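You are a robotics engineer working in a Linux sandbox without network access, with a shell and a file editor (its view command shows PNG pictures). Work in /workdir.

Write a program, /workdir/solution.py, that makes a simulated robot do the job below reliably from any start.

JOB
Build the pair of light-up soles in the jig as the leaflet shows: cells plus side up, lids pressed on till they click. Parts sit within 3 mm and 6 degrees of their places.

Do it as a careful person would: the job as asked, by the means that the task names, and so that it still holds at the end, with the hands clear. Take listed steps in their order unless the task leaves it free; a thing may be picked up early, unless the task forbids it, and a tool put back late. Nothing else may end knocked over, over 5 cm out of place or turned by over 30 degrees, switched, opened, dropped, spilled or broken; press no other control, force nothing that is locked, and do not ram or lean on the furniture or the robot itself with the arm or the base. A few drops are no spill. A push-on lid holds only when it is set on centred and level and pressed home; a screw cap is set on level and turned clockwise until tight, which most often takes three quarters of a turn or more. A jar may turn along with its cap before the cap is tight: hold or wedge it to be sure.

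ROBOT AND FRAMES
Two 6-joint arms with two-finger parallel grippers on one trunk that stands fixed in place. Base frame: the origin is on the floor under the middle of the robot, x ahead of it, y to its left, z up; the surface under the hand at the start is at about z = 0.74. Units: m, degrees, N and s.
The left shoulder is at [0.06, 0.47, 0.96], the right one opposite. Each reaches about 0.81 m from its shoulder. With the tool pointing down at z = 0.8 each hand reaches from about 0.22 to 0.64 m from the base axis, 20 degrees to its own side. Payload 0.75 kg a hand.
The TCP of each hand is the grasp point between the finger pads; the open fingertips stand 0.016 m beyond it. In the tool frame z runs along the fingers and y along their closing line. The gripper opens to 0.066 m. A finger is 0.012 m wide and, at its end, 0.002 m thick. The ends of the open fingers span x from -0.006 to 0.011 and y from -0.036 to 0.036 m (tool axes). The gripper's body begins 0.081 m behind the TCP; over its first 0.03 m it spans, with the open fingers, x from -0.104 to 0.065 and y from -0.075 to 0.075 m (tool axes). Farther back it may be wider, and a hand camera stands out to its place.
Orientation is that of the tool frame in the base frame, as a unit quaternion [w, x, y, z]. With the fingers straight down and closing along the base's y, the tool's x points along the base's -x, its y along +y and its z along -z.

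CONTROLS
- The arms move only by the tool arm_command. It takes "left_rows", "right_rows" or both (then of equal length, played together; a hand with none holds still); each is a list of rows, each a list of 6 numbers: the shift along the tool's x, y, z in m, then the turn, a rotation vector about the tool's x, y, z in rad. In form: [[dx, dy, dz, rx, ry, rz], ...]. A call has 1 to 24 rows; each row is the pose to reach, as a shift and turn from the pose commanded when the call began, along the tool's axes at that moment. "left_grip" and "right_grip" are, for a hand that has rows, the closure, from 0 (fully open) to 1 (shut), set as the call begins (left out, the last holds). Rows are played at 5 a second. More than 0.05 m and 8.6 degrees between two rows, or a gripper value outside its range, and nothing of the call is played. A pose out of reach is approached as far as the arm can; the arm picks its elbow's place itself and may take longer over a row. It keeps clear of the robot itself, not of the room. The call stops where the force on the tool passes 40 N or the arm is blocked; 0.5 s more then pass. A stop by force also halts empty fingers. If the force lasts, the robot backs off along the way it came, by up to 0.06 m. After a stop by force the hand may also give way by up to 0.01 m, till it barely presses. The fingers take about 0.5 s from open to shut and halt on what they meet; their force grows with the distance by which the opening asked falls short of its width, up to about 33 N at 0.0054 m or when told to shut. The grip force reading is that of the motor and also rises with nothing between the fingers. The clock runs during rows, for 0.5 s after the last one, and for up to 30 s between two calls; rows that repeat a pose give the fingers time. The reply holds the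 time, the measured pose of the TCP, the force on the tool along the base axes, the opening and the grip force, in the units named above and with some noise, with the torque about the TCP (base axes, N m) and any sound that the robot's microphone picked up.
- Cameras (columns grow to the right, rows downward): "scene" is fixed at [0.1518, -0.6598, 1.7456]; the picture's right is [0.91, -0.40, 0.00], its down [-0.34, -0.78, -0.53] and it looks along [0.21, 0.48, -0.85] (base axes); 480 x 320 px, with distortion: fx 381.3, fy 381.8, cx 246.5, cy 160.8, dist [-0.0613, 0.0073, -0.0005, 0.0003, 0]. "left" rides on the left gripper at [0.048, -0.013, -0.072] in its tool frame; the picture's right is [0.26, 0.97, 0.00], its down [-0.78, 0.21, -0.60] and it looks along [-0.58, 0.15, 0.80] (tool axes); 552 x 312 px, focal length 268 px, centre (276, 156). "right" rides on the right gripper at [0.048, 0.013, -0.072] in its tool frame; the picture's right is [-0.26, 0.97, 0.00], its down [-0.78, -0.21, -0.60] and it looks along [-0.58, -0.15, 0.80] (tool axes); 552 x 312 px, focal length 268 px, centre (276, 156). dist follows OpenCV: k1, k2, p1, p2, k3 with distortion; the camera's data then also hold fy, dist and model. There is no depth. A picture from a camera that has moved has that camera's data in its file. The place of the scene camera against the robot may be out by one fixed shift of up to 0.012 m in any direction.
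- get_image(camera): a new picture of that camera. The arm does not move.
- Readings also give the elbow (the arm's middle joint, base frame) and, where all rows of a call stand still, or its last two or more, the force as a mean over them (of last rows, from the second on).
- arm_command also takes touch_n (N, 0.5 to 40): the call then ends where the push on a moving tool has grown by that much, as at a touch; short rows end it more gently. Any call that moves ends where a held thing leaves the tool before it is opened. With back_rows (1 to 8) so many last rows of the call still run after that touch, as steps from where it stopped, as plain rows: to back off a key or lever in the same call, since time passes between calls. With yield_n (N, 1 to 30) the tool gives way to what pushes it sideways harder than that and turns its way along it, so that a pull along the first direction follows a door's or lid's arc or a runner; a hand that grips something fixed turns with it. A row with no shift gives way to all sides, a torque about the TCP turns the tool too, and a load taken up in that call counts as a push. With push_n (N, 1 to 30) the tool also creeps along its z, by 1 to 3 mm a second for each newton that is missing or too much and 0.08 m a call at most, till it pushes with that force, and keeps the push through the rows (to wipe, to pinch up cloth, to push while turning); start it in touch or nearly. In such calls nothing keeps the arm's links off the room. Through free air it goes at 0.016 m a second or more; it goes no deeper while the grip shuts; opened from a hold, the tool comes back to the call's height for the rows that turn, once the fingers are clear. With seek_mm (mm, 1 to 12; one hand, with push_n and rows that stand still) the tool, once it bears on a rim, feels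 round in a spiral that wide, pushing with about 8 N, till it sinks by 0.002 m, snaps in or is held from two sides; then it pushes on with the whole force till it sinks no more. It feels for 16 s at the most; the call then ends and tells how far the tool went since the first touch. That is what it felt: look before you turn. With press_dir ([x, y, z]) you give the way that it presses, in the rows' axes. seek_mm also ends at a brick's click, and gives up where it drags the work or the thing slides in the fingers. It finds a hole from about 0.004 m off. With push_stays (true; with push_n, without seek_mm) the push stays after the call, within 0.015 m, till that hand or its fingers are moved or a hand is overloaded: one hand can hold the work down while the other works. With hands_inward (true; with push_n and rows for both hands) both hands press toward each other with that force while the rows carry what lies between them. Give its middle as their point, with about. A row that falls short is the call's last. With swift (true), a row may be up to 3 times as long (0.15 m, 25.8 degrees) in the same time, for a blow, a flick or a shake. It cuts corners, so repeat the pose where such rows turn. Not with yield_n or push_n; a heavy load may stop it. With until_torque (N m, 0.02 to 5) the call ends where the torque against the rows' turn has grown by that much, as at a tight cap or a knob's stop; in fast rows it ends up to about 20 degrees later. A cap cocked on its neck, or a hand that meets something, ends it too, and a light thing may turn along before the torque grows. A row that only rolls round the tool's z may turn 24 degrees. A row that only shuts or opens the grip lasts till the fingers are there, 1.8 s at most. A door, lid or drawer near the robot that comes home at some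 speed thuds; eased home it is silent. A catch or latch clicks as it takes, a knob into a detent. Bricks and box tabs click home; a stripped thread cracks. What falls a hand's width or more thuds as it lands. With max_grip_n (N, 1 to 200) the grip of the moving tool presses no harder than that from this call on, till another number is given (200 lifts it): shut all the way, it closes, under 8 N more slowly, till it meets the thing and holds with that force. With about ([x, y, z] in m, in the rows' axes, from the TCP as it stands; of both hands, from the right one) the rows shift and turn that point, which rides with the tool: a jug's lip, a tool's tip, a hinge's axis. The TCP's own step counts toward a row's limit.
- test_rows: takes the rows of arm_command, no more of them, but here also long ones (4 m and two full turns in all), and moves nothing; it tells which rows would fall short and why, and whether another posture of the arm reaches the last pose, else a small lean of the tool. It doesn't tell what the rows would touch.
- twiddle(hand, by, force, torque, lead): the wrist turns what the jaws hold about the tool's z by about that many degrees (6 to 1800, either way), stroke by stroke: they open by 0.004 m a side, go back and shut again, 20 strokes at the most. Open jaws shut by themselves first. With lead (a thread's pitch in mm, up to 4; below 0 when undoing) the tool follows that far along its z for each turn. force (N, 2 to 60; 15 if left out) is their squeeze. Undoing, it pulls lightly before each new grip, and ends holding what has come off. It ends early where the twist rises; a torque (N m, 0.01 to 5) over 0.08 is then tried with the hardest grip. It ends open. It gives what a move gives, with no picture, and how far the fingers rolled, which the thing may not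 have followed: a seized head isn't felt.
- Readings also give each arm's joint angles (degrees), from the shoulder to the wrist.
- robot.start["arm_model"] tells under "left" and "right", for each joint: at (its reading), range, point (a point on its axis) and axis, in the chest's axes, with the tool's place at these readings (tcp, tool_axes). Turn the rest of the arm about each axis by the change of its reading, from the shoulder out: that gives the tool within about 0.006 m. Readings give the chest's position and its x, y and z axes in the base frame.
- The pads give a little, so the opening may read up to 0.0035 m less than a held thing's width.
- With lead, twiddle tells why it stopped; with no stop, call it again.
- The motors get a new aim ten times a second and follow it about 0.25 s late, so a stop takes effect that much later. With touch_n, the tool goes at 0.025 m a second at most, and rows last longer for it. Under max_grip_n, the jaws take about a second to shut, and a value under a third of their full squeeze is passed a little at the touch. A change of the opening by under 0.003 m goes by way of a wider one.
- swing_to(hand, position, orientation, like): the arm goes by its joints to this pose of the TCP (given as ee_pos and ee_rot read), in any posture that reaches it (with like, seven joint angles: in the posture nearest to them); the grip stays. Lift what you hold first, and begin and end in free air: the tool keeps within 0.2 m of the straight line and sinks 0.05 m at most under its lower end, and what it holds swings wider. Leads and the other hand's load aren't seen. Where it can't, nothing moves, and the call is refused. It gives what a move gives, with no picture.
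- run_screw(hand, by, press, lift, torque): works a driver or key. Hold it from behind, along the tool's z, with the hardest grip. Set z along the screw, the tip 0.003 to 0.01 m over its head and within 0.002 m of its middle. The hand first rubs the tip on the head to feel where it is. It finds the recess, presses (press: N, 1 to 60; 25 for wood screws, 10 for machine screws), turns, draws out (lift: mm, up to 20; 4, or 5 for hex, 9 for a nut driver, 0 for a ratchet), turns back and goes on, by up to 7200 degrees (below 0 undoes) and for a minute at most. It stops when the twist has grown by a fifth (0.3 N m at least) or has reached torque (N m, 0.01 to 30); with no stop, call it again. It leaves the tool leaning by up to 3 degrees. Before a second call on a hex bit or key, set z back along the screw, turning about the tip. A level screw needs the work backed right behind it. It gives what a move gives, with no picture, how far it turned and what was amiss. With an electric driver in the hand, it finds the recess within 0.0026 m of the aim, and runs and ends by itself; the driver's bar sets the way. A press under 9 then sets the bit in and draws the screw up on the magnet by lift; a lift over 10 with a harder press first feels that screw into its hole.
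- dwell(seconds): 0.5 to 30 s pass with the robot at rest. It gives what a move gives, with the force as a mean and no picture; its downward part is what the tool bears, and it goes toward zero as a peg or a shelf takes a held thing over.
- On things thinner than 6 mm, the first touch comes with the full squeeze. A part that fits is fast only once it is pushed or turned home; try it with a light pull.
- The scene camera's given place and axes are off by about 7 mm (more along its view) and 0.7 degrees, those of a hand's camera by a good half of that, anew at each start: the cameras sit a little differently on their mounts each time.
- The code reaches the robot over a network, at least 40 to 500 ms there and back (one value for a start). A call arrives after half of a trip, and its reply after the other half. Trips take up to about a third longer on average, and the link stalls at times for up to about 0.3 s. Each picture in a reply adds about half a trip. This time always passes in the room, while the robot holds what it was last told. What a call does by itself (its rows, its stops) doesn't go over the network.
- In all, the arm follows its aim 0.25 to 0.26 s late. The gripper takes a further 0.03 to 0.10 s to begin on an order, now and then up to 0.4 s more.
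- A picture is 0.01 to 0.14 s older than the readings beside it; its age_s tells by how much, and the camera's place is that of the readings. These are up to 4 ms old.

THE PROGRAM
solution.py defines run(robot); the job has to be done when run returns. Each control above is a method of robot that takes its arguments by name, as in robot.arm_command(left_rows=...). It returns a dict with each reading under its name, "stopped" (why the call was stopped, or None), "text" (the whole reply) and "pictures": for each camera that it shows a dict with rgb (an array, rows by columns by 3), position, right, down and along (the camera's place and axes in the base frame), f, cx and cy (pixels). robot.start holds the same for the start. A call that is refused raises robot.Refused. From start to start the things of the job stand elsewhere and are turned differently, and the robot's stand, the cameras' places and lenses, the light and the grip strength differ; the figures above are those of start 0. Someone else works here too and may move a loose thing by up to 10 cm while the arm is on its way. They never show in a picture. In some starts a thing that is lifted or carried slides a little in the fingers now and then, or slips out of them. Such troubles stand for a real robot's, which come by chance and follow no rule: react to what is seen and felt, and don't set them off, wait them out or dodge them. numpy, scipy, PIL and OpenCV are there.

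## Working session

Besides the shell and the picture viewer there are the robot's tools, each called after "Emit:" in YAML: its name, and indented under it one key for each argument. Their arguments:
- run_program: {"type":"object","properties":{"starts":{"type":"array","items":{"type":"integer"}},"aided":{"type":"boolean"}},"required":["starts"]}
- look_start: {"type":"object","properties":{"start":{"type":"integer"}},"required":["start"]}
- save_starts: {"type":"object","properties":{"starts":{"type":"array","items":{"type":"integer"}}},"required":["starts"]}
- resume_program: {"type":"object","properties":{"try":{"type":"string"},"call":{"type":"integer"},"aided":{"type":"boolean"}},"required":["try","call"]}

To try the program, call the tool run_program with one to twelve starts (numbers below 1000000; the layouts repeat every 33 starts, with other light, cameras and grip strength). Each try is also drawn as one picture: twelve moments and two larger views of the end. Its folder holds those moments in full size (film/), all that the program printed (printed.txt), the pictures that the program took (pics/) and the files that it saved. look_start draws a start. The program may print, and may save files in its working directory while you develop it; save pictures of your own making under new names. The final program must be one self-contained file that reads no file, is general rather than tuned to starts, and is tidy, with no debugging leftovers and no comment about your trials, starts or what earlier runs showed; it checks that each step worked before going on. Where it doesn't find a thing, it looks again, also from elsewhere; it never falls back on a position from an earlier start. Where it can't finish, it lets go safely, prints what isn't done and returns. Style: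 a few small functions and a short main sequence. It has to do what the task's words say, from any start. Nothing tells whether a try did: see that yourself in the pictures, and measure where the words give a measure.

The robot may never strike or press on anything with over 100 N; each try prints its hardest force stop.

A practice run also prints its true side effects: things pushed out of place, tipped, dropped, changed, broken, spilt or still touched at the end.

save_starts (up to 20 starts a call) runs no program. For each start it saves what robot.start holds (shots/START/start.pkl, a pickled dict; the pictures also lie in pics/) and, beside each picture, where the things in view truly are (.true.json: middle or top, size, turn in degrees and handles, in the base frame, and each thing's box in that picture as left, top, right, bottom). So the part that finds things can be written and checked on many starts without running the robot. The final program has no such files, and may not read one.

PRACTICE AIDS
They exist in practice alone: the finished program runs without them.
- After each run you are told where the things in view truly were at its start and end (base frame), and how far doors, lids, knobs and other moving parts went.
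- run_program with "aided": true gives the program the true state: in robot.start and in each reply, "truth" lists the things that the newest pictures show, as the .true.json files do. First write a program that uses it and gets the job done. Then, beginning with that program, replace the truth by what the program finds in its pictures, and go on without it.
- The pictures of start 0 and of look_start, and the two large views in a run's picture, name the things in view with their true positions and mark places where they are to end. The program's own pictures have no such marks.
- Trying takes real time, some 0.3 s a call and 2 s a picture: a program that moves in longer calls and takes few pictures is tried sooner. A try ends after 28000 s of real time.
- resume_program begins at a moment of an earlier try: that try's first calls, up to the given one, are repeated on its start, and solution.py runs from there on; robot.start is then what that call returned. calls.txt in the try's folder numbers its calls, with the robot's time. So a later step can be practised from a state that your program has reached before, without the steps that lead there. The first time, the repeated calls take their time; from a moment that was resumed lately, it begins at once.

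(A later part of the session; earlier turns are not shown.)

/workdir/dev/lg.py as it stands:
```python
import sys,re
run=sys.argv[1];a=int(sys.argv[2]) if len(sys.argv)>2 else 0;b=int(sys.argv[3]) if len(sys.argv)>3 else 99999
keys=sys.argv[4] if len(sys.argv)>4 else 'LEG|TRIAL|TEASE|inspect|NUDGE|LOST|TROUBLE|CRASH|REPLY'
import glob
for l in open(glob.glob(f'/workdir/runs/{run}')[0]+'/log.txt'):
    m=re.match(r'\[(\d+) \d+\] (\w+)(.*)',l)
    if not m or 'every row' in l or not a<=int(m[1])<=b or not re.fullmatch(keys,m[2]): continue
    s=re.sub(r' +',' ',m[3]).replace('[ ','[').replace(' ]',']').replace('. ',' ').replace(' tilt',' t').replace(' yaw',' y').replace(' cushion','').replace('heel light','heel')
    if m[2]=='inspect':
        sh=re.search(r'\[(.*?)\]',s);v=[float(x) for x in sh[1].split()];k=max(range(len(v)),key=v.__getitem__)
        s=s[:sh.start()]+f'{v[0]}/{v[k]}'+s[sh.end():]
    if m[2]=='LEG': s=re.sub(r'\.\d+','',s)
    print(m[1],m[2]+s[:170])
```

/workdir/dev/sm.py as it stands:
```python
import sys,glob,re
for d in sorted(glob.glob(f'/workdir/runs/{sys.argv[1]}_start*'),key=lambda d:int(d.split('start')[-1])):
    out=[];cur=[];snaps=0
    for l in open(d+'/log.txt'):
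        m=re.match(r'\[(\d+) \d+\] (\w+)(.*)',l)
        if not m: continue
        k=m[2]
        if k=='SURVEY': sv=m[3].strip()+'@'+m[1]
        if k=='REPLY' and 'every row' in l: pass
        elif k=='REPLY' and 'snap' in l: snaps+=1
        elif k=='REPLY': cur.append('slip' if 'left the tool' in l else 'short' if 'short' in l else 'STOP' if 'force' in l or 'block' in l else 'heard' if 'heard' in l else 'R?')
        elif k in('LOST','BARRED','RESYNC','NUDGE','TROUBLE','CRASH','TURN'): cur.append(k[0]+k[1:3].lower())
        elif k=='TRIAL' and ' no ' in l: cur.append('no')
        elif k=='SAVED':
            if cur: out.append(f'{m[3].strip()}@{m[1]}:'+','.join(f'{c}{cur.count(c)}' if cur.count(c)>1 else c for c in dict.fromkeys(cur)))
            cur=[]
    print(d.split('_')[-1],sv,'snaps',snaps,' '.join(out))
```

Emit:
run_program:
  starts: [20,21,23,24,25,26,27,28,29,30,31,32]
  aided: true

```text
start 20: the program ran to its end; ended at 1417 s after 830 calls; force stops 1, the hardest at 40 N; side effects: none; picture: runs/023_start20/film.png
truly, at the start (base frame, m): left outsole middle [0.47, 0.243, 0.747], turned -98.0 degrees; left midsole middle [0.469, -0.237, 0.749], turned -113.0 degrees; left ball cushion middle [0.291, 0.265, 0.744], turned 32.0 degrees; left toe cushion middle [0.229, 0.004, 0.744], turned 97.0 degrees; shank middle [0.57, 0.485, 0.744], turned 45.0 degrees; heel light middle [0.346, 0.556, 0.748], turned -59.0 degrees; coin cell middle [0.65, 0.411, 0.758], turned -94.0 degrees; right outsole middle [0.616, 0.056, 0.747], turned -179.0 degrees; right midsole middle [0.412, 0.413, 0.749], turned -91.0 degrees; right ball cushion middle [0.503, -0.39, 0.744], turned 22.0 degrees; right toe cushion middle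 [0.266, 0.381, 0.744], turned -77.0 degrees; heel light middle [0.7, -0.365, 0.748], turned -100.0 degrees; coin cell middle [0.642, -0.306, 0.758], turned -81.0 degrees; cell lid middle [0.459, 0.545, 0.745], turned 134.0 degrees; cell lid middle [0.617, -0.159, 0.745], turned 178.0 degrees; cell rest middle [0.642, -0.306, 0.748], turned -81.0 degrees
truly, at the end (base frame, m): left outsole middle [0.435, 0.127, 0.755], turned -90.0 degrees; left midsole middle [0.436, 0.126, 0.761], turned -90.0 degrees; left ball cushion middle [0.467, 0.126, 0.768], turned -90.0 degrees; left toe cushion middle [0.504, 0.126, 0.768], turned -90.0 degrees; shank middle [0.423, 0.126, 0.769], turned 89.0 degrees; heel light middle [0.377, 0.126, 0.76], turned 90.0 degrees; right outsole middle [0.436, 0.023, 0.755], turned -91.0 degrees; right midsole middle [0.436, 0.023, 0.761], turned -91.0 degrees; shank middle [0.423, 0.024, 0.769], turned -91.0 degrees; cell lid middle [0.377, 0.126, 0.77], turned 155.0 degrees; cell lid middle [0.377, 0.025, 0.77], turned -161.0 degrees; cell rest middle [0.65, 0.411, 0.748], turned -94.0 degrees; cell rest middle [0.642, -0.306, 0.748], turned -81.0 degrees

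start 21: the program ran to its end; ended at 1272 s after 667 calls; force stops 0; side effects: none; picture: runs/023_start21/film.png
truly, at the start (base frame, m): left outsole middle [0.526, 0.206, 0.747], turned 47.0 degrees; left midsole middle [0.637, -0.378, 0.749], turned -11.0 degrees; left ball cushion middle [0.25, 0.208, 0.744], turned 179.0 degrees; left toe cushion middle [0.262, -0.144, 0.744], turned 143.0 degrees; shank middle [0.261, -0.004, 0.744], turned -154.0 degrees; heel light middle [0.27, 0.454, 0.748], turned -39.0 degrees; right outsole middle [0.458, -0.283, 0.747], turned 54.0 degrees; right midsole middle [0.309, 0.325, 0.749], turned -96.0 degrees; right ball cushion middle [0.607, -0.19, 0.744], turned -155.0 degrees; right toe cushion middle [0.369, 0.416, 0.744], turned -48.0 degrees; shank middle [0.264, -0.242, 0.744], turned 66.0 degrees; heel light middle [0.256, -0.379, 0.748], turned 67.0 degrees; coin cell middle [0.532, -0.444, 0.758], turned -66.0 degrees; cell lid middle [0.322, 0.134, 0.745], turned -83.0 degrees; cell lid middle [0.363, -0.433, 0.745], turned -160.0 degrees; cell rest middle [0.532, -0.444, 0.748], turned -66.0 degrees
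truly, at the end (base frame, m): left outsole middle [0.435, 0.027, 0.755], turned -90.0 degrees; left midsole middle [0.436, 0.027, 0.761], turned -90.0 degrees; left ball cushion middle [0.466, 0.027, 0.768], turned -90.0 degrees; left toe cushion middle [0.503, 0.027, 0.768], turned -90.0 degrees; shank middle [0.423, 0.026, 0.769], turned -90.0 degrees; heel light middle [0.377, 0.026, 0.76], turned 89.0 degrees; right outsole middle [0.436, -0.078, 0.755], turned -90.0 degrees; right midsole middle [0.436, -0.077, 0.761], turned -90.0 degrees; right ball cushion middle [0.466, -0.077, 0.768], turned -90.0 degrees; right toe cushion middle [0.504, -0.077, 0.768], turned -90.0 degrees; shank middle [0.423, -0.077, 0.769], turned -90.0 degrees; heel light middle [0.378, -0.077, 0.76], turned -90.0 degrees; cell lid middle [0.377, 0.026, 0.77], turned -13.0 degrees; cell lid middle [0.378, -0.077, 0.77], turned 91.0 degrees; cell rest middle [0.532, -0.444, 0.748], turned -66.0 degrees; cell rest middle [0.54, 0.387, 0.748], turned -118.0 degrees

start 23: the program ran to its end; ended at 1069 s after 667 calls; force stops 0; side effects: none; picture: runs/023_start23/film.png
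truly, at the start (base frame, m): left outsole middle [0.493, 0.156, 0.747], turned -91.0 degrees; left midsole middle [0.429, -0.457, 0.749], turned -63.0 degrees; left ball cushion middle [0.331, 0.167, 0.744], turned -91.0 degrees; left toe cushion middle [0.305, -0.155, 0.744], turned -97.0 degrees; shank middle [0.317, 0.288, 0.744], turned -148.0 degrees; heel light middle [0.305, 0.052, 0.748], turned -155.0 degrees; coin cell middle [0.64, 0.375, 0.758], turned -65.0 degrees; right outsole middle [0.489, -0.227, 0.747], turned -96.0 degrees; right midsole middle [0.501, 0.259, 0.749], turned -95.0 degrees; right ball cushion middle [0.32, -0.334, 0.744], turned 179.0 degrees; right toe cushion middle [0.448, 0.382, 0.744], turned -115.0 degrees; shank middle [0.659, -0.326, 0.744], turned 51.0 degrees; heel light middle [0.289, -0.26, 0.748], turned -93.0 degrees; coin cell middle [0.527, -0.322, 0.758], turned -75.0 degrees; cell lid middle [0.31, 0.227, 0.745], turned 125.0 degrees; cell lid middle [0.668, -0.186, 0.745], turned -81.0 degrees
truly, at the end (base frame, m): left outsole middle [0.485, 0.028, 0.755], turned -90.0 degrees; left midsole middle [0.485, 0.028, 0.761], turned -89.0 degrees; left ball cushion middle [0.515, 0.028, 0.768], turned -89.0 degrees; left toe cushion middle [0.553, 0.029, 0.768], turned -90.0 degrees; shank middle [0.472, 0.028, 0.769], turned 90.0 degrees; heel light middle [0.426, 0.027, 0.76], turned -90.0 degrees; right outsole middle [0.485, -0.078, 0.755], turned -91.0 degrees; right midsole middle [0.486, -0.077, 0.761], turned -91.0 degrees; right ball cushion middle [0.516, -0.078, 0.768], turned -90.0 degrees; right toe cushion middle [0.554, -0.078, 0.768], turned -91.0 degrees; shank middle [0.473, -0.076,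 0.769], turned 89.0 degrees; heel light middle [0.427, -0.076, 0.76], turned -91.0 degrees; coin cell middle [0.427, -0.076, 0.763], turned -47.0 degrees; cell lid middle [0.426, 0.027, 0.77], turned -24.0 degrees; cell lid middle [0.427, -0.076, 0.77], turned -92.0 degrees; cell rest middle [0.527, -0.322, 0.748], turned -75.0 degrees

start 24: the program ran to its end; ended at 1847 s after 922 calls; force stops 0; side effects: none; picture: runs/023_start24/film.png
truly, at the start (base frame, m): left outsole middle [0.393, 0.257, 0.747], turned -88.0 degrees; left midsole middle [0.356, -0.219, 0.749], turned 88.0 degrees; left ball cushion middle [0.235, 0.021, 0.744], turned -22.0 degrees; left toe cushion middle [0.398, -0.327, 0.744], turned 29.0 degrees; shank middle [0.35, 0.512, 0.744], turned -41.0 degrees; heel light middle [0.569, 0.331, 0.748], turned 94.0 degrees; coin cell middle [0.605, 0.405, 0.758], turned -58.0 degrees; right outsole middle [0.598, -0.093, 0.747], turned -16.0 degrees; right midsole middle [0.431, 0.392, 0.749], turned -78.0 degrees; right ball cushion middle [0.482, -0.106, 0.744], turned 20.0 degrees; right toe cushion middle [0.592, 0.224, 0.744], turned 117.0 degrees; shank middle [0.416, -0.418, 0.744], turned -47.0 degrees; heel light middle [0.524, -0.254, 0.748], turned 102.0 degrees; coin cell middle [0.536, -0.356, 0.758], turned -92.0 degrees; cell lid middle [0.294, 0.396, 0.745], turned 161.0 degrees; cell lid middle [0.578, -0.253, 0.745], turned -76.0 degrees
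truly, at the end (base frame, m): left outsole middle [0.435, 0.128, 0.755], turned -90.0 degrees; left midsole middle [0.436, 0.127, 0.761], turned -90.0 degrees; left ball cushion middle [0.466, 0.127, 0.768], turned -90.0 degrees; left toe cushion middle [0.504, 0.127, 0.768], turned -91.0 degrees; shank middle [0.423, 0.127, 0.769], turned 90.0 degrees; heel light middle [0.377, 0.127, 0.76], turned 90.0 degrees; right outsole middle [0.435, 0.023, 0.755], turned -90.0 degrees; right midsole middle [0.436, 0.023, 0.761], turned -91.0 degrees; right ball cushion middle [0.467, 0.023, 0.768], turned -90.0 degrees; right toe cushion middle [0.504, 0.023, 0.768], turned -91.0 degrees; shank middle [0.424, 0.024, 0.769], turned 88.0 degrees; heel light middle [0.279, 0.058, 0.748], turned 0.0 degrees; cell lid middle [0.377, 0.127, 0.77], turned -88.0 degrees; cell lid middle [0.279, 0.058, 0.758], turned -70.0 degrees; cell rest middle [0.536, -0.355, 0.748], turned -92.0 degrees; cell rest middle [0.605, 0.405, 0.748], turned -58.0 degrees
TROUBLE lid -1 no lid is to be found

start 25: the program ran to its end; ended at 1089 s after 663 calls; force stops 0; side effects: none; picture: runs/023_start25/film.png
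truly, at the start (base frame, m): left outsole middle [0.511, 0.259, 0.747], turned -90.0 degrees; left midsole middle [0.494, -0.226, 0.749], turned -93.0 degrees; left ball cushion middle [0.318, 0.145, 0.744], turned 145.0 degrees; left toe cushion middle [0.303, 0.03, 0.744], turned -132.0 degrees; shank middle [0.391, 0.385, 0.744], turned 2.0 degrees; heel light middle [0.364, 0.214, 0.748], turned -163.0 degrees; right outsole middle [0.524, -0.111, 0.747], turned -87.0 degrees; right midsole middle [0.533, 0.369, 0.749], turned -82.0 degrees; right ball cushion middle [0.39, -0.319, 0.744], turned 140.0 degrees; right toe cushion middle [0.32, 0.363, 0.744], turned 170.0 degrees; shank middle [0.325, -0.079, 0.744], turned 114.0 degrees; heel light middle [0.349, -0.235, 0.748], turned -42.0 degrees; coin cell middle [0.47, -0.364, 0.758], turned -110.0 degrees; cell lid middle [0.64, 0.27, 0.745], turned -178.0 degrees; cell lid middle [0.289, -0.309, 0.745], turned -171.0 degrees; cell rest middle [0.47, -0.364, 0.748], turned -110.0 degrees
truly, at the end (base frame, m): left outsole middle [0.484, 0.128, 0.755], turned -90.0 degrees; left midsole middle [0.484, 0.128, 0.761], turned -90.0 degrees; left ball cushion middle [0.515, 0.128, 0.768], turned -89.0 degrees; shank middle [0.471, 0.127, 0.769], turned 90.0 degrees; heel light middle [0.425, 0.127, 0.76], turned 90.0 degrees; coin cell middle [0.425, 0.128, 0.763], turned -69.0 degrees; right outsole middle [0.485, 0.023, 0.755], turned -90.0 degrees; right midsole middle [0.485, 0.023, 0.761], turned -90.0 degrees; cell lid middle [0.425, 0.127, 0.77], turned 142.0 degrees; cell rest middle [0.47, -0.364, 0.748], turned -110.0 degrees; cell rest middle [0.633, 0.457, 0.748], turned -71.0 degrees

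start 26: the program ran to its end; ended at 1170 s after 700 calls; force stops 0; side effects: none; picture: runs/023_start26/film.png
truly, at the start (base frame, m): left outsole middle [0.406, 0.163, 0.747], turned -89.0 degrees; left midsole middle [0.478, -0.31, 0.749], turned -157.0 degrees; left ball cushion middle [0.257, 0.082, 0.744], turned 49.0 degrees; left toe cushion middle [0.357, -0.476, 0.744], turned -87.0 degrees; shank middle [0.582, 0.173, 0.744], turned 167.0 degrees; heel light middle [0.677, 0.384, 0.748], turned -78.0 degrees; right outsole middle [0.535, -0.522, 0.747], turned -71.0 degrees; right midsole middle [0.416, 0.295, 0.749], turned -114.0 degrees; right ball cushion middle [0.304, -0.333, 0.744], turned 95.0 degrees; right toe cushion middle [0.279, -0.071, 0.744], turned 163.0 degrees; shank middle [0.259, -0.238, 0.744], turned -76.0 degrees; heel light middle [0.357, -0.194, 0.748], turned -173.0 degrees; coin cell middle [0.626, -0.392, 0.758], turned -116.0 degrees; cell lid middle [0.555, 0.284, 0.745], turned 134.0 degrees; cell rest middle [0.626, -0.392, 0.748], turned -116.0 degrees; sole leaflet middle [0.735, -0.051, 0.873], turned -92.0 degrees
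truly, at the end (base frame, m): left outsole middle [0.434, 0.028, 0.755], turned -90.0 degrees; left midsole middle [0.434, 0.028, 0.761], turned -90.0 degrees; left ball cushion middle [0.465, 0.028, 0.768], turned -90.0 degrees; left toe cushion middle [0.502, 0.029, 0.768], turned -90.0 degrees; shank middle [0.421, 0.027, 0.769], turned -90.0 degrees; heel light middle [0.375, 0.028, 0.76], turned -90.0 degrees; right outsole middle [0.436, -0.078, 0.755], turned -90.0 degrees; right midsole middle [0.436, -0.078, 0.761], turned -90.0 degrees; right ball cushion middle [0.467, -0.078, 0.768], turned -90.0 degrees; right toe cushion middle [0.504, -0.077, 0.768], turned -89.0 degrees; shank middle [0.424, -0.078, 0.769], turned 91.0 degrees; cell lid middle [0.375, 0.028, 0.77], turned 25.0 degrees; cell rest middle [0.445, 0.412, 0.748], turned -120.0 degrees; cell rest middle [0.626, -0.392, 0.748], turned -116.0 degrees

start 27: the program ran to its end; ended at 1322 s after 728 calls; force stops 0; side effects: none; picture: runs/023_start27/film.png
truly, at the start (base frame, m): left outsole middle [0.51, 0.165, 0.747], turned -88.0 degrees; left midsole middle [0.363, -0.485, 0.749], turned 141.0 degrees; left ball cushion middle [0.323, 0.179, 0.744], turned -51.0 degrees; left toe cushion middle [0.325, 0.067, 0.744], turned 39.0 degrees; shank middle [0.333, 0.372, 0.744], turned -117.0 degrees; heel light middle [0.62, 0.422, 0.748], turned 142.0 degrees; coin cell middle [0.551, 0.409, 0.758], turned -66.0 degrees; right outsole middle [0.521, -0.242, 0.747], turned 59.0 degrees; right midsole middle [0.49, 0.28, 0.749], turned -90.0 degrees; right ball cushion middle [0.358, -0.183, 0.744], turned 88.0 degrees; right toe cushion middle [0.332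, 0.269, 0.744], turned 180.0 degrees; shank middle [0.673, -0.29, 0.744], turned 1.0 degrees; heel light middle [0.5, -0.408, 0.748], turned 113.0 degrees; coin cell middle [0.571, -0.372, 0.758], turned -55.0 degrees; cell lid middle [0.711, 0.341, 0.745], turned 74.0 degrees; cell lid middle [0.635, -0.468, 0.745], turned 144.0 degrees
truly, at the end (base frame, m): left outsole middle [0.485, 0.027, 0.755], turned -90.0 degrees; left midsole middle [0.485, 0.027, 0.761], turned -90.0 degrees; left ball cushion middle [0.515, 0.027, 0.768], turned -89.0 degrees; left toe cushion middle [0.553, 0.027, 0.768], turned -90.0 degrees; shank middle [0.472, 0.027, 0.769], turned -90.0 degrees; heel light middle [0.426, 0.026, 0.76], turned 91.0 degrees; right outsole middle [0.486, -0.078, 0.755], turned -90.0 degrees; right midsole middle [0.487, -0.079, 0.761], turned -90.0 degrees; right ball cushion middle [0.517, -0.078, 0.768], turned -89.0 degrees; right toe cushion middle [0.555, -0.078, 0.768], turned -90.0 degrees; shank middle [0.474, -0.078, 0.769], turned 91.0 degrees; heel light middle [0.427, -0.078, 0.76], turned -91.0 degrees; coin cell middle [0.427, -0.078, 0.763], turned -12.0 degrees; cell lid middle [0.426, 0.026, 0.77], turned 19.0 degrees; cell lid middle [0.427, -0.078, 0.77], turned -178.0 degrees; cell rest middle [0.551, 0.409, 0.748], turned -66.0 degrees

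start 28: the program ran to its end; ended at 1325 s after 653 calls; force stops 0; side effects: none; picture: runs/023_start28/film.png
truly, at the start (base frame, m): left outsole middle [0.451, 0.355, 0.747], turned -120.0 degrees; left midsole middle [0.378, -0.195, 0.749], turned -94.0 degrees; left ball cushion middle [0.268, 0.308, 0.744], turned 58.0 degrees; left toe cushion middle [0.235, -0.16, 0.744], turned -124.0 degrees; shank middle [0.591, 0.319, 0.744], turned 151.0 degrees; heel light middle [0.535, 0.611, 0.748], turned -85.0 degrees; right outsole middle [0.447, -0.081, 0.747], turned -86.0 degrees; right midsole middle [0.384, 0.57, 0.749], turned -143.0 degrees; right ball cushion middle [0.267, 0.0, 0.744], turned 72.0 degrees; right toe cushion middle [0.256, 0.508, 0.744], turned -103.0 degrees; shank middle [0.272, -0.084, 0.744], turned -16.0 degrees; heel light middle [0.525, -0.178, 0.748], turned 82.0 degrees; coin cell middle [0.628, -0.253, 0.758], turned -102.0 degrees; cell lid middle [0.247, 0.431, 0.745], turned 176.0 degrees; cell lid middle [0.593, -0.042, 0.745], turned -78.0 degrees; cell rest middle [0.628, -0.253, 0.748], turned -102.0 degrees
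truly, at the end (base frame, m): left outsole middle [0.435, 0.177, 0.755], turned -90.0 degrees; left midsole middle [0.436, 0.177, 0.761], turned -89.0 degrees; left ball cushion middle [0.467, 0.178, 0.768], turned -89.0 degrees; left toe cushion middle [0.504, 0.177, 0.768], turned -89.0 degrees; shank middle [0.423, 0.177, 0.769], turned -89.0 degrees; heel light middle [0.377, 0.176, 0.76], turned -89.0 degrees; right outsole middle [0.435, 0.073, 0.755], turned -90.0 degrees; right midsole middle [0.435, 0.073, 0.761], turned -89.0 degrees; right ball cushion middle [0.466, 0.073, 0.768], turned -89.0 degrees; right toe cushion middle [0.504, 0.074, 0.768], turned -90.0 degrees; shank middle [0.422, 0.073, 0.769], turned 91.0 degrees; heel light middle [0.377, 0.072, 0.76], turned 91.0 degrees; cell lid middle [0.377, 0.176, 0.77], turned -123.0 degrees; cell lid middle [0.377, 0.072, 0.77], turned -28.0 degrees; cell rest middle [0.607, 0.49, 0.748], turned -97.0 degrees; football boot of junior size middle [0.435, -0.841, 0.774], turned 98.0 degrees

start 29: the program ran to its end; ended at 1430 s after 735 calls; force stops 0; side effects: none; picture: runs/023_start29/film.png
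truly, at the start (base frame, m): left outsole middle [0.247, 0.325, 0.747], turned -11.0 degrees; left midsole middle [0.559, -0.234, 0.749], turned 99.0 degrees; left ball cushion middle [0.347, 0.459, 0.744], turned 106.0 degrees; left toe cushion middle [0.377, -0.295, 0.744], turned -115.0 degrees; shank middle [0.371, 0.584, 0.744], turned 26.0 degrees; heel light middle [0.463, 0.489, 0.748], turned -122.0 degrees; coin cell middle [0.641, 0.402, 0.758], turned -89.0 degrees; right outsole middle [0.516, -0.1, 0.747], turned -104.0 degrees; right midsole middle [0.474, 0.327, 0.749], turned -78.0 degrees; right ball cushion middle [0.276, -0.087, 0.744], turned 78.0 degrees; right toe cushion middle [0.239, 0.04, 0.744], turned 166.0 degrees; shank middle [0.386, -0.209, 0.744], turned -32.0 degrees; heel light middle [0.493, -0.41, 0.748], turned -61.0 degrees; coin cell middle [0.556, -0.341, 0.758], turned -121.0 degrees; cell lid middle [0.595, 0.553, 0.745], turned -160.0 degrees; cell rest middle [0.556, -0.341, 0.748], turned -121.0 degrees
truly, at the end (base frame, m): left outsole middle [0.435, 0.127, 0.755], turned -90.0 degrees; left midsole middle [0.436, 0.127, 0.761], turned -89.0 degrees; left ball cushion middle [0.466, 0.128, 0.768], turned -89.0 degrees; left toe cushion middle [0.504, 0.128, 0.768], turned -89.0 degrees; shank middle [0.422, 0.127, 0.769], turned 91.0 degrees; heel light middle [0.377, 0.126, 0.76], turned 91.0 degrees; right outsole middle [0.435, 0.023, 0.755], turned -90.0 degrees; right midsole middle [0.436, 0.023, 0.761], turned -90.0 degrees; cell lid middle [0.377, 0.126, 0.77], turned -155.0 degrees; cell rest middle [0.556, -0.341, 0.748], turned -121.0 degrees; cell rest middle [0.641, 0.402, 0.748], turned -89.0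 degrees

start 30: the program ran to its end; ended at 1590 s after 1255 calls; force stops 0; side effects: none; picture: runs/023_start30/film.png
truly, at the start (base frame, m): left outsole middle [0.399, 0.263, 0.747], turned -108.0 degrees; left midsole middle [0.478, -0.295, 0.749], turned -95.0 degrees; left ball cushion middle [0.231, 0.363, 0.744], turned -77.0 degrees; shank middle [0.393, 0.369, 0.744], turned 143.0 degrees; heel light middle [0.611, 0.396, 0.748], turned 11.0 degrees; right outsole middle [0.468, -0.167, 0.747], turned -92.0 degrees; right midsole middle [0.345, 0.481, 0.749], turned 75.0 degrees; right ball cushion middle [0.322, -0.351, 0.744], turned 169.0 degrees; right toe cushion middle [0.237, 0.252, 0.744], turned 99.0 degrees; heel light middle [0.524, -0.45, 0.748], turned 50.0 degrees; coin cell middle [0.618, -0.236, 0.758], turned -119.0 degrees; cell lid middle [0.569, 0.287, 0.745], turned 63.0 degrees; cell lid middle [0.689, -0.311, 0.745], turned 167.0 degrees; cell rest middle [0.618, -0.236, 0.748], turned -119.0 degrees
truly, at the end (base frame, m): left outsole middle [0.436, 0.077, 0.755], turned -90.0 degrees; left midsole middle [0.437, 0.077, 0.761], turned -89.0 degrees; left ball cushion middle [0.467, 0.077, 0.768], turned -90.0 degrees; left toe cushion middle [0.505, 0.078, 0.768], turned -90.0 degrees; shank middle [0.424, 0.077, 0.769], turned -89.0 degrees; heel light middle [0.378, 0.076, 0.76], turned 91.0 degrees; right outsole middle [0.436, -0.027, 0.755], turned -90.0 degrees; right midsole middle [0.436, -0.027, 0.761], turned -91.0 degrees; right ball cushion middle [0.467, -0.027, 0.768], turned -91.0 degrees; right toe cushion middle [0.505, -0.028, 0.768], turned -91.0 degrees; shank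 middle [0.423, -0.026, 0.769], turned 90.0 degrees; heel light middle [0.378, -0.026, 0.76], turned -90.0 degrees; cell lid middle [0.378, 0.076, 0.77], turned 40.0 degrees; cell lid middle [0.378, -0.026, 0.77], turned -17.0 degrees; cell rest middle [0.482, 0.409, 0.748], turned -84.0 degrees; cell rest middle [0.618, -0.236, 0.748], turned -119.0 degrees

start 31: the program ran to its end; ended at 1194 s after 673 calls; force stops 0; side effects: none; picture: runs/023_start31/film.png
truly, at the start (base frame, m): left outsole middle [0.572, 0.253, 0.747], turned -101.0 degrees; left midsole middle [0.433, -0.218, 0.749], turned -88.0 degrees; left ball cushion middle [0.401, -0.084, 0.744], turned 90.0 degrees; left toe cushion middle [0.291, -0.189, 0.744], turned 110.0 degrees; shank middle [0.314, 0.127, 0.744], turned 155.0 degrees; heel light middle [0.543, 0.504, 0.748], turned -29.0 degrees; coin cell middle [0.633, 0.455, 0.758], turned -97.0 degrees; right outsole middle [0.65, -0.053, 0.747], turned -180.0 degrees; right midsole middle [0.496, 0.37, 0.749], turned -87.0 degrees; right ball cushion middle [0.294, -0.096, 0.744], turned 49.0 degrees; right toe cushion middle [0.284, 0.339, 0.744], turned 95.0 degrees; shank middle [0.32, -0.012, 0.744], turned 167.0 degrees; heel light middle [0.39, -0.44, 0.748], turned -82.0 degrees; coin cell middle [0.538, -0.302, 0.758], turned -69.0 degrees; cell lid middle [0.324, 0.429, 0.745], turned 88.0 degrees; cell lid middle [0.685, -0.282, 0.745], turned 157.0 degrees
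truly, at the end (base frame, m): left outsole middle [0.484, 0.128, 0.755], turned -90.0 degrees; left midsole middle [0.484, 0.128, 0.761], turned -90.0 degrees; left ball cushion middle [0.515, 0.128, 0.768], turned -90.0 degrees; left toe cushion middle [0.552, 0.129, 0.768], turned -90.0 degrees; shank middle [0.471, 0.128, 0.769], turned -89.0 degrees; heel light middle [0.426, 0.127, 0.76], turned -90.0 degrees; coin cell middle [0.426, 0.128, 0.763], turned -156.0 degrees; right outsole middle [0.485, 0.023, 0.755], turned -89.0 degrees; right midsole middle [0.484, 0.023, 0.761], turned -90.0 degrees; right ball cushion middle [0.514, 0.023, 0.768], turned -90.0 degrees; right toe cushion middle [0.552, 0.023, 0.768], turned -90.0 degrees; shank middle [0.471, 0.023, 0.769], turned -90.0 degrees; heel light middle [0.425, 0.023, 0.76], turned 91.0 degrees; cell lid middle [0.426, 0.127, 0.77], turned -170.0 degrees; cell lid middle [0.425, 0.023, 0.77], turned -131.0 degrees; cell rest middle [0.538, -0.302, 0.748], turned -69.0 degrees

start 32: the program ran to its end; ended at 1200 s after 684 calls; force stops 0; side effects: none; picture: runs/023_start32/film.png
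truly, at the start (base frame, m): left outsole middle [0.562, 0.158, 0.747], turned -91.0 degrees; left midsole middle [0.434, -0.35, 0.749], turned -87.0 degrees; left ball cushion middle [0.33, 0.138, 0.744], turned 52.0 degrees; left toe cushion middle [0.37, -0.462, 0.744], turned 47.0 degrees; shank middle [0.381, 0.238, 0.744], turned 48.0 degrees; heel light middle [0.682, 0.379, 0.748], turned -125.0 degrees; coin cell middle [0.593, 0.405, 0.758], turned -95.0 degrees; right outsole middle [0.561, -0.204, 0.747], turned -75.0 degrees; right midsole middle [0.394, 0.329, 0.749], turned -99.0 degrees; right ball cushion middle [0.345, -0.232, 0.744], turned -50.0 degrees; right toe cushion middle [0.515, 0.461, 0.744], turned -127.0 degrees; shank middle [0.284, -0.085, 0.744], turned -45.0 degrees; heel light middle [0.506, -0.485, 0.748], turned 146.0 degrees; coin cell middle [0.629, -0.449, 0.758], turned -65.0 degrees; cell lid middle [0.536, 0.337, 0.745], turned -12.0 degrees; cell lid middle [0.294, -0.155, 0.745], turned -29.0 degrees
truly, at the end (base frame, m): left outsole middle [0.486, 0.027, 0.755], turned -90.0 degrees; left midsole middle [0.486, 0.027, 0.761], turned -89.0 degrees; left ball cushion middle [0.517, 0.027, 0.768], turned -89.0 degrees; left toe cushion middle [0.555, 0.027, 0.768], turned -88.0 degrees; shank middle [0.474, 0.026, 0.769], turned 91.0 degrees; heel light middle [0.427, 0.026, 0.76], turned -90.0 degrees; cell lid middle [0.427, 0.026, 0.77], turned -20.0 degrees; cell rest middle [0.593, 0.405, 0.748], turned -94.0 degrees; cell rest middle [0.629, -0.449, 0.748], turned -65.0 degrees
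```

```bash
cd /workdir; python3 dev/sm.py 023; python3 dev/lg.py 023_start24 560 930 'LEG|LOST|TRIAL|width|miss|inspect|NUDGE|press|RESYNC|BARRED|REPLY|TROUBLE|SAVED|hook' | cut -c1-170 | head -70
```

```text
start20 122222222@59 snaps 2 ballcushion1@291:no2 toecushion1@368:no2 shank1@571:Los2,no3 cell-1@764:STOP
start21 122222222@60 snaps 2 midsole1@170:no2 toecushion-1@397:Los shank-1@481:Los cell1@587:no
start23 122222222@63 snaps 2 midsole1@163:no toecushion1@326:no cell-1@596:no
start24 122222222@56 snaps 1 ballcushion-1@324:no4 shank1@462:no heellight1@531:no cell-1@654:no2 lid-1@920:Nud2,Los,Tro
start25 122222222@53 snaps 2 midsole1@185:Los ballcushion1@251:no toecushion1@328:no2 shank-1@430:no2 cell1@566:slip,Los,no cell-1@605:no
start26 122222222@58 snaps 2 shank1@388:no cell1@538:no3 lid-1@698:slip,Los
start27 122222222@127 snaps 2 shank-1@511:no
start28 122222222@53 snaps 2 shank1@398:no,Nud shank-1@434:no heellight1@471:no cell1@551:no cell-1@605:no2
start29 122222222@131 snaps 2 outsole1@172:short,Bar,Los toecushion-1@455:Los,no3 cell1@626:no cell-1@666:no
start30 122222222@70 snaps 2 outsole1@132:Los outsole-1@182:no ballcushion1@359:short3,Bar2,Los2 ballcushion-1@487:no4,Nud shank1@623:no shank-1@680:no2 cell1@808:no cell-1@871:no lid-1@1253:no16
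start31 122222222@56 snaps 2 shank-1@453:no3 cell-1@595:no
start32 122222222@58 snaps 2 midsole1@156:no toecushion1@314:no cell1@588:no2
566 inspect heel 7.9/7.9 [0.7 0.4 1.1 0.5 -1.1 -0.1] proud 1.52 <375 24 z12-29 y90 t0>
566 SAVED heellight-1
570 LEG cell 1 1 True 19 -0 [378 124 760] cost 1
576 miss [-0.7 -0.1 2.] -2.01
579 miss [-1.8 2.2 2.1] -2.04
582 miss [1.3 0.4 0.9] -0.90
584 width 18.80 19.78 <605 405 z16-19 y-58 t0>
592 TRIAL cell OK proud 11.4 depth 7.5 lift 10.4 [0.3 -0 11.4 0.2 0 -0.1] <376 126 z33-36 y-119 t0> unlevelled
601 inspect cell 9.4/9.4 [0.6 0.1 0.5 0.6 1.7 0.] proud 0.86 <376 126 z21-24 y-119 t0>
604 SAVED cell1
608 LEG cell -1 -1 True 19 6 [376 20 760] cost 1
615 miss [-0.5 -0.9 -0.2] 0.13
617 width 18.80 19.78 <534 -354 z16-20 y-92 t3>
625 TRIAL cell no proud 12.8 depth 7.5 lift 10.2 [-1.3 0.5 11.4 7.2 -4.5 0.4] <374 24 z32-37 y-72 t3> unlevelled
633 TRIAL cell no proud 10.6 depth 7.5 lift 10.1 [0.8 1.7 10.5 0.3 -0.1 0.2] <376 26 z30-37 y-72 t9> unlevelled
640 TRIAL cell OK proud 10.2 depth 7.5 lift 10.1 [0.3 0.5 10.2 -0.1 -0.2 0.3] <376 25 z29-37 y-72 t9> unlevelled
651 inspect cell 9.5/9.5 [0.2 -0.1 0.1 0.1 -0.4 -0.] proud 0.03 <376 24 z21-24 y-74 t0>
654 SAVED cell-1
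654 LEG lid 1 1 True 25 6 [378 123 764] cost 0
662 miss [-0.3 0.6 -1.] 0.98
664 width 24.10 25.30 <294 397 z0-10 y162 t1>
672 hook [0.7 -0.7 0.] [-2.3 1.2 2 8.3 8.4 0.1]
673 REPLY None ['heard: snap']
675 SAVED lid1
675 LEG lid -1 -1 True 25 6 [376 20 765] cost 0
683 miss [-1.3 -1.7 -0.6] 0.44
685 width 24.40 25.29 <578 -251 z0-10 y-75 t1>
695 hook [-1 0 0.] [2.4 -1.1 3.2 -0.2 -12 -0.2]
697 TRIAL lid OK proud 0.2 depth 3.5 lift 0.0 [0 -0.2 0 -0.3 0.7 0.] <376 24 z25-35 y15 t1> 
707 inspect lid 8.8/8.8 [0 -0.1 0.1 -0.7 -0.1 -0.] proud 0.34 <376 24 z25-35 y14 t0>
715 press 5 [0.4 0.6 0.7 0.1 -0.3 -0.2] [-1.3, -1.3, 10.1]
716 press 10 [0.6 0.7 -0 0.2 -0.2 -0.1] [-4.8, -7.5, 16.0]
717 press 15 [1.1 1.1 -0.3 0.3 -0.5 -0.1] [-2.5, -3.8, 21.7]
718 press 20 [1.5 1.4 -0.1 0.5 -0.5 -0.2] [-8.5, -12.2, 25.7]
719 press 25 [3.6 3.6 -0.1 1.2 -1 -0.1] [-14.1, -20.8, 27.1]
728 inspect lid 8.7/8.7 [0.6 -1.4 0.1 -0.8 0.3 -0.] proud 0.27 <377 25 z25-35 y17 t0>
736 NUDGE lid [1 -0.2 -0.] 0.43 4.87 3
744 inspect lid 8.7/8.7 [-1.2 1.4 0.1 -1.1 0.1 -0.] proud 0.34 <375 24 z25-35 y18 t0>
752 press 5 [1 0.8 0.6 0.2 -0.2 -0.] [2.0, 1.2, 9.7]
753 press 10 [2.1 1.6 0.3 0.7 -0.3 -0.1] [3.8, 4.2, 16.0]
754 press 15 [2.5 1.7 0.2 0.8 -0.3 -0.1] [-4.0, -6.1, 20.6]
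755 press 20 [3 2 0.1 0.9 -0.4 0.1] [-5.9, -10.6, 27.0]
756 press 25 [3.7 2.2 -0.2 1.2 -0.6 0.] [-1.2, -5.4, 30.3]
765 inspect lid 8.7/8.7 [0.9 -1.7 0 -0.6 0.4 -0.] proud 0.18 <377 25 z25-35 y19 t0>
773 NUDGE lid [1 -0 -0.] 0.57 4.87 9
781 inspect lid 8.7/8.7 [-1.7 1 0.1 -0.9 0.3 -0.] proud 0.30 <375 23 z25-35 y19 t0>
789 press 5 [0.1 1.4 0.6 0.6 -0.4 -0.] [-0.5, -2.2, 8.6]
790 press 10 [0.7 2 0.5 0.8 -0.5 -0.] [-3.9, -7.5, 13.9]
791 press 15 [1.1 2.3 0.3 1.1 -0.6 -0.2] [-2.1, -3.4, 19.5]
792 press 20 [1.8 2.9 0.1 1.1 -0.5 -0.2] [-8.2, -12.6, 23.5]
793 press 25 [2.2 3 0 1.2 -0.7 -0.2] [-14.6, -23.0, 27.9]
802 inspect lid 8.7/8.7 [1.4 -1.5 0.1 -0.6 0.5 0.] proud 0.33 <377 25 z25-35 y19 t0>
802 LEG lid -1 1 False 25 6 [280 60 740.] cost 1
812 miss [-0.3 1.9 -1.6] 1.59
815 miss [1.1 0.5 -1.5] 1.65
818 miss [0.2 0.5 -1.7] 1.70
820 width 24.20 25.29 <377 25 z25-34 y19 t0>
832 LEG lid -1 1 True 25 6 [378 21 765.] cost 0
835 LOST lid <279 58 z13-23 y-70 t0>
916 TROUBLE lid -1 no lid is to be found
920 SAVED lid-1
```

```bash
cd /workdir; grep -hE "inspect lid|press |heard" runs/0{16,17,18,19,20,21,22,23}_start*/log.txt | grep -v "proud None" | sed -E 's/inspect lid \[[^]]*\]/insp/' | tr -s ' ' | cut -c1-110 | grep -B1 -A4 insp | head -120; grep -h heard runs/02*_start*/log.txt | sed 's/.*heard/heard/' | sort | uniq -c
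```

```text
[991 1790] REPLY None ['heard: pop']
[1117 2111] insp [0.6 0.9 1.3 0.8 0.7 0. ] proud 1.52 <475 77 z26-36 yaw142 tilt0>
[1124 2124] REPLY None ['heard: snap']
[1124 2124] press 5 [ 1.2 -2.1 -0.2 -0.3 -0.2 -0.2] [-1.6, 2.1, 7.1]
[1145 2167] REPLY None ['heard: snap']
[1173 2183] insp [ 0.3 -0.2 1.1 -0.1 -1.1 0. ] proud 1.36 <376 76 z26-36 yaw88 tilt0>
[1181 2200] REPLY None ['heard: snap']
[1181 2200] press 5 [-0.1 -1.8 -1. -0.3 -0.2 -0.1] [-2.3, 2.3, 9.2]
[1211 2254] insp [-2.9 3. 2.7 15. 14.1 1. ] proud 7.14 <374 -25 z21-43 yaw99 tilt23>
[1228 2289] insp [-2.8 2.9 2.5 14.2 14.5 -1. ] proud 6.93 <374 -25 z21-43 yaw99 tilt23>
[1244 2320] insp [-2.5 2.7 2.6 13.1 13.4 -0.9] proud 6.65 <374 -25 z21-43 yaw100 tilt21>
[1260 2351] insp [-2.6 2.8 2.6 13.1 13.4 -0.9] proud 6.66 <374 -25 z21-43 yaw100 tilt21>
[1276 2383] insp [-2.6 2.8 2.7 13.1 13.3 -0.9] proud 6.72 <374 -25 z21-43 yaw100 tilt21>
[1292 2414] insp [-2.4 2.9 2.6 13.5 12.5 0.8] proud 6.56 <374 -25 z21-43 yaw100 tilt21>
[1337 2493] insp [ 0.2 0.3 1.5 -0.5 -0.1 0. ] proud 1.66 <377 -26 z26-36 yaw146 tilt0>
[1344 2506] REPLY None ['heard: snap']
[1344 2506] press 5 [ 2. -0.4 -1.5 0.2 -0.5 -0.3] [2.4, 1.8, 8.1]
[748 1386] insp [-1.6 -0.7 1.1 0.6 -0.2 -0. ] proud 1.19 <428 227 z26-36 yaw-23 tilt0>
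[755 1401] REPLY None ['heard: snap']
[755 1401] press 5 [-1.2 -2.9 -1.5 -0. 0.2 0.1] [-1.8, 1.0, 10.9]
[783 1456] insp [-0.4 0.4 0.7 0.5 1.8 -0. ] proud 1.11 <427 122 z26-36 yaw-173 tilt0>
[792 1476] REPLY None ['heard: snap']
[792 1476] press 5 [ 0.1 -1.7 -0.4 -0.3 -0.3 0.2] [0.3, -0.8, 10.9]
[396 695] REPLY None ['heard: snap']
[1368 2484] insp [-0.2 -0.7 1.2 -0.2 -0.4 0. ] proud 1.31 <376 -22 z26-36 yaw20 tilt0>
[1375 2497] REPLY None ['heard: snap']
[1375 2497] press 5 [ 0.5 -1.6 -0.9 -0.1 -0. 0.3] [2.8, -3.1, 9.9]
[674 1141] REPLY None ['heard: snap']
[704 1236] insp [-0.3 0.2 1.4 0.5 0.7 0. ] proud 1.54 <476 77 z26-36 yaw-160 tilt0>
[713 1253] REPLY None ['heard: snap']
[713 1253] press 5 [ 1.2 -1.9 -0.8 -0.3 -0.4 -0.1] [4.7, -3.9, 7.7]
[734 1296] REPLY None ['heard: snap']
[659 1062] insp [ 2. 1.1 1.3 -0.6 -0.7 0. ] proud 1.52 <428 28 z26-36 yaw-164 tilt0>
[678 1092] insp [ 0.1 1. 1.1 -0.3 -0.8 0. ] proud 1.32 <427 26 z26-36 yaw-162 tilt0>
[696 1124] insp [ 0.8 -0.8 1.4 -0.3 -0.3 -0. ] proud 1.48 <428 27 z26-36 yaw-162 tilt0>
[705 1138] REPLY None ['heard: snap']
[705 1138] press 5 [ 0.2 -0.7 -0.9 -0.3 -0. -0.1] [-1.7, 2.7, 8.0]
[725 1174] REPLY None ['heard: snap']
[730 1108] insp [-0.2 -0.6 1.4 0.2 -0.6 -0. ] proud 1.59 <378 76 z26-36 yaw44 tilt0>
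[737 1117] REPLY None ['heard: snap']
[737 1117] press 5 [ 0.8 0.3 -0.8 -0.2 -0. 0. ] [-0.3, 0.0, 10.2]
[773 1183] insp [-0.5 -0. 1.7 0.9 0.3 -0. ] proud 1.92 <378 -25 z26-36 yaw-84 tilt0>
[780 1195] REPLY None ['heard: snap']
[780 1195] press 5 [ 1.2 -0.7 -1. -0.1 -0.3 0. ] [0.9, -0.2, 8.4]
[977 1690] insp [ 0.4 -0.4 1.2 -0.9 -0.5 -0. ] proud 1.37 <377 -24 z26-36 yaw-74 tilt0>
[985 1705] REPLY None ['heard: snap']
[985 1705] press 5 [ 2.1 -0.7 -0.8 0. -0.6 -0.2] [0.9, -1.6, 9.6]
[850 1473] insp [ 0.1 -0.9 1.3 -0.9 -0.1 -0. ] proud 1.47 <428 228 z26-36 yaw-57 tilt0>
[856 1484] REPLY None ['heard: snap']
[856 1484] press 5 [ 0.3 -0.6 -0.5 -0.3 -0.4 0.1] [-1.1, 0.1, 10.9]
[902 1568] REPLY None ['heard: snap']
[724 1077] insp [-0.2 1.1 1.3 0.9 -0.5 0. ] proud 1.49 <475 227 z26-36 yaw33 tilt0>
[734 1096] REPLY None ['heard: snap']
[734 1096] press 5 [ 0.9 0.8 -0.4 0.2 -0.3 -0.1] [-3.8, 2.5, 11.0]
[778 1382] insp [ 0.2 -0.1 1.1 -0. 0.1 0. ] proud 1.11 <377 175 z26-36 yaw169 tilt0>
[786 1393] REPLY None ['heard: snap']
[786 1393] press 5 [ 0.6 -2.3 -0.7 -0.3 -0.3 0.2] [2.0, -1.7, 12.4]
[818 1452] insp [-0.5 -0.4 1.4 -0.8 0. -0. ] proud 1.64 <375 73 z26-36 yaw-123 tilt0>
[829 1473] REPLY None ['heard: snap']
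[829 1473] press 5 [ 1.6 -0.3 -0.5 -0.3 -0.2 0.1] [-0.2, 0.0, 10.6]
[668 1220] REPLY None ['heard: snap']
[691 1263] REPLY None ['heard: snap']
[709 1140] REPLY None ['heard: snap']
[743 1202] insp [ 1. -0.9 1.1 0.2 1.5 0. ] proud 1.50 <425 22 z26-36 yaw-167 tilt0>
[751 1217] REPLY None ['heard: snap']
[751 1217] press 5 [ 3. 0.3 -0.1 -0. -0.8 0.2] [2.7, 3.6, 8.5]
[601 987] REPLY None ['heard: snap']
[701 1094] insp [ 1.9 -1.1 1.1 0. -0.2 -0. ] proud 1.11 <378 77 z26-36 yaw115 tilt0>
[709 1103] REPLY None ['heard: snap']
[709 1103] press 5 [ 0.9 -3.1 0.1 -0.6 -0.5 -0.1] [-0.9, -0.7, 8.8]
[798 1289] REPLY None ['heard: snap']
[1373 2444] REPLY None ['heard: snap']
--
[685 1139] REPLY None ['heard: snap']
[725 1209] insp [ 0.7 -0.7 1.4 0.8 -2. 0. ] proud 1.89 <427 23 z26-36 yaw-42 tilt0>
[732 1221] REPLY None ['heard: snap']
[732 1221] press 5 [-0.1 2.2 -1. 0.9 -0.2 -0.2] [2.7, 3.5, 8.3]
[647 1168] REPLY None ['heard: snap']
[672 1214] REPLY None ['heard: snap']
[775 1505] insp [-0.1 0. 1.3 -0.2 0.7 -0. ] proud 1.48 <426 26 z26-36 yaw-50 tilt0>
[781 1518] REPLY None ['heard: snap']
[781 1518] press 5 [ 0.4 -1.6 -0.8 -0.4 -0.2 -0. ] [4.7, -5.6, 7.7]
[802 1560] REPLY None ['heard: snap']
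[815 1345] insp [-0. -0. 1.2 0.4 -1. -0. ] proud 1.43 <376 77 z26-36 yaw52 tilt0>
[823 1356] REPLY None ['heard: snap']
[823 1356] press 5 [ 0.3 -1.2 -0.3 -0.4 -0.3 0.1] [-2.6, 1.8, 8.3]
[853 1414] insp [-0.7 -0.7 1.5 0.1 -0.3 0. ] proud 1.56 <376 -28 z26-36 yaw75 tilt0>
[861 1431] REPLY None ['heard: snap']
[861 1431] press 5 [-0.3 -0.2 -0.7 -0. 0.1 -0. ] [-1.2, -0.7, 8.7]
[777 1327] insp [-0. -0.2 1.4 -0.7 0.3 0. ] proud 1.62 <378 76 z26-36 yaw31 tilt0>
[784 1338] REPLY None ['heard: snap']
[784 1338] press 5 [ 1.4 -0.3 -0.3 -0.2 -0.3 -0. ] [-0.2, 0.8, 10.0]
[803 1375] REPLY None ['heard: snap']
[777 1413] insp [-0. -0.2 1.3 0.3 -0.3 -0. ] proud 1.46 <428 75 z26-36 yaw38 tilt0>
[785 1430] REPLY None ['heard: snap']
[785 1430] press 5 [ 2.2 0.8 -0.3 0. -0.4 -0.1] [0.5, -1.1, 10.5]
[816 1492] insp [-0.1 0.4 1.2 1.3 -1.1 0. ] proud 1.60 <426 -28 z26-36 yaw39 tilt0>
[823 1506] REPLY None ['heard: snap']
[823 1506] press 5 [ 1. 0.3 -1.1 -0. -0.3 0.4] [-1.3, -1.6, 8.2]
[791 1178] insp [ 1.1 0.1 1.3 -1.2 -0.1 0. ] proud 1.60 <476 227 z26-36 yaw110 tilt0>
[797 1186] REPLY None ['heard: snap']
[797 1186] press 5 [ 1.2 0. -0.7 -0. -0.2 -0.1] [-1.0, 0.2, 10.5]
[841 1259] REPLY None ['heard: snap']
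[858 1522] insp [ 0.6 -1.2 0.9 0.3 0.9 -0. ] proud 1.13 <377 -21 z26-36 yaw45 tilt0>
[864 1533] REPLY None ['heard: snap']
[864 1533] press 5 [ 0.4 -0.9 -0.6 -0.4 -0.1 0.3] [-0.9, 1.2, 7.9]
[885 1574] REPLY None ['heard: snap']
[676 1039] insp [-0.1 0.7 1.1 1.5 -0. 0. ] proud 1.47 <427 78 z26-36 yaw-134 tilt0>
[684 1055] REPLY None ['heard: snap']
[684 1055] press 5 [ 2. 0.2 -1.2 0.1 -0.2 -0.1] [-2.1, 2.2, 7.7]
[705 1090] REPLY None ['heard: snap']
[731 1118] insp [-0.4 0.3 1.5 0.6 -0.2 0. ] proud 1.71 <377 78 z26-36 yaw-43 tilt0>
[740 1136] REPLY None ['heard: snap']
[740 1136] press 5 [ 2. -1.1 -0.6 0.1 -0.6 -0.7] [-0.2, -2.1, 8.1]
[763 1182] REPLY None ['heard: snap']
[785 1328] REPLY None ['heard: snap']
[818 1391] insp [-0.4 -0.1 1. -0.2 -1.4 0. ] proud 1.34 <377 25 z26-36 yaw-161 tilt0>
[825 1405] REPLY None ['heard: snap']
[825 1405] press 5 [ 0.4 0.9 -0.7 0.4 -0.2 -0.1] [-7.2, -14.5, 7.0]
[642 1224] REPLY None ['heard: snap']
     46 heard: snap']
```

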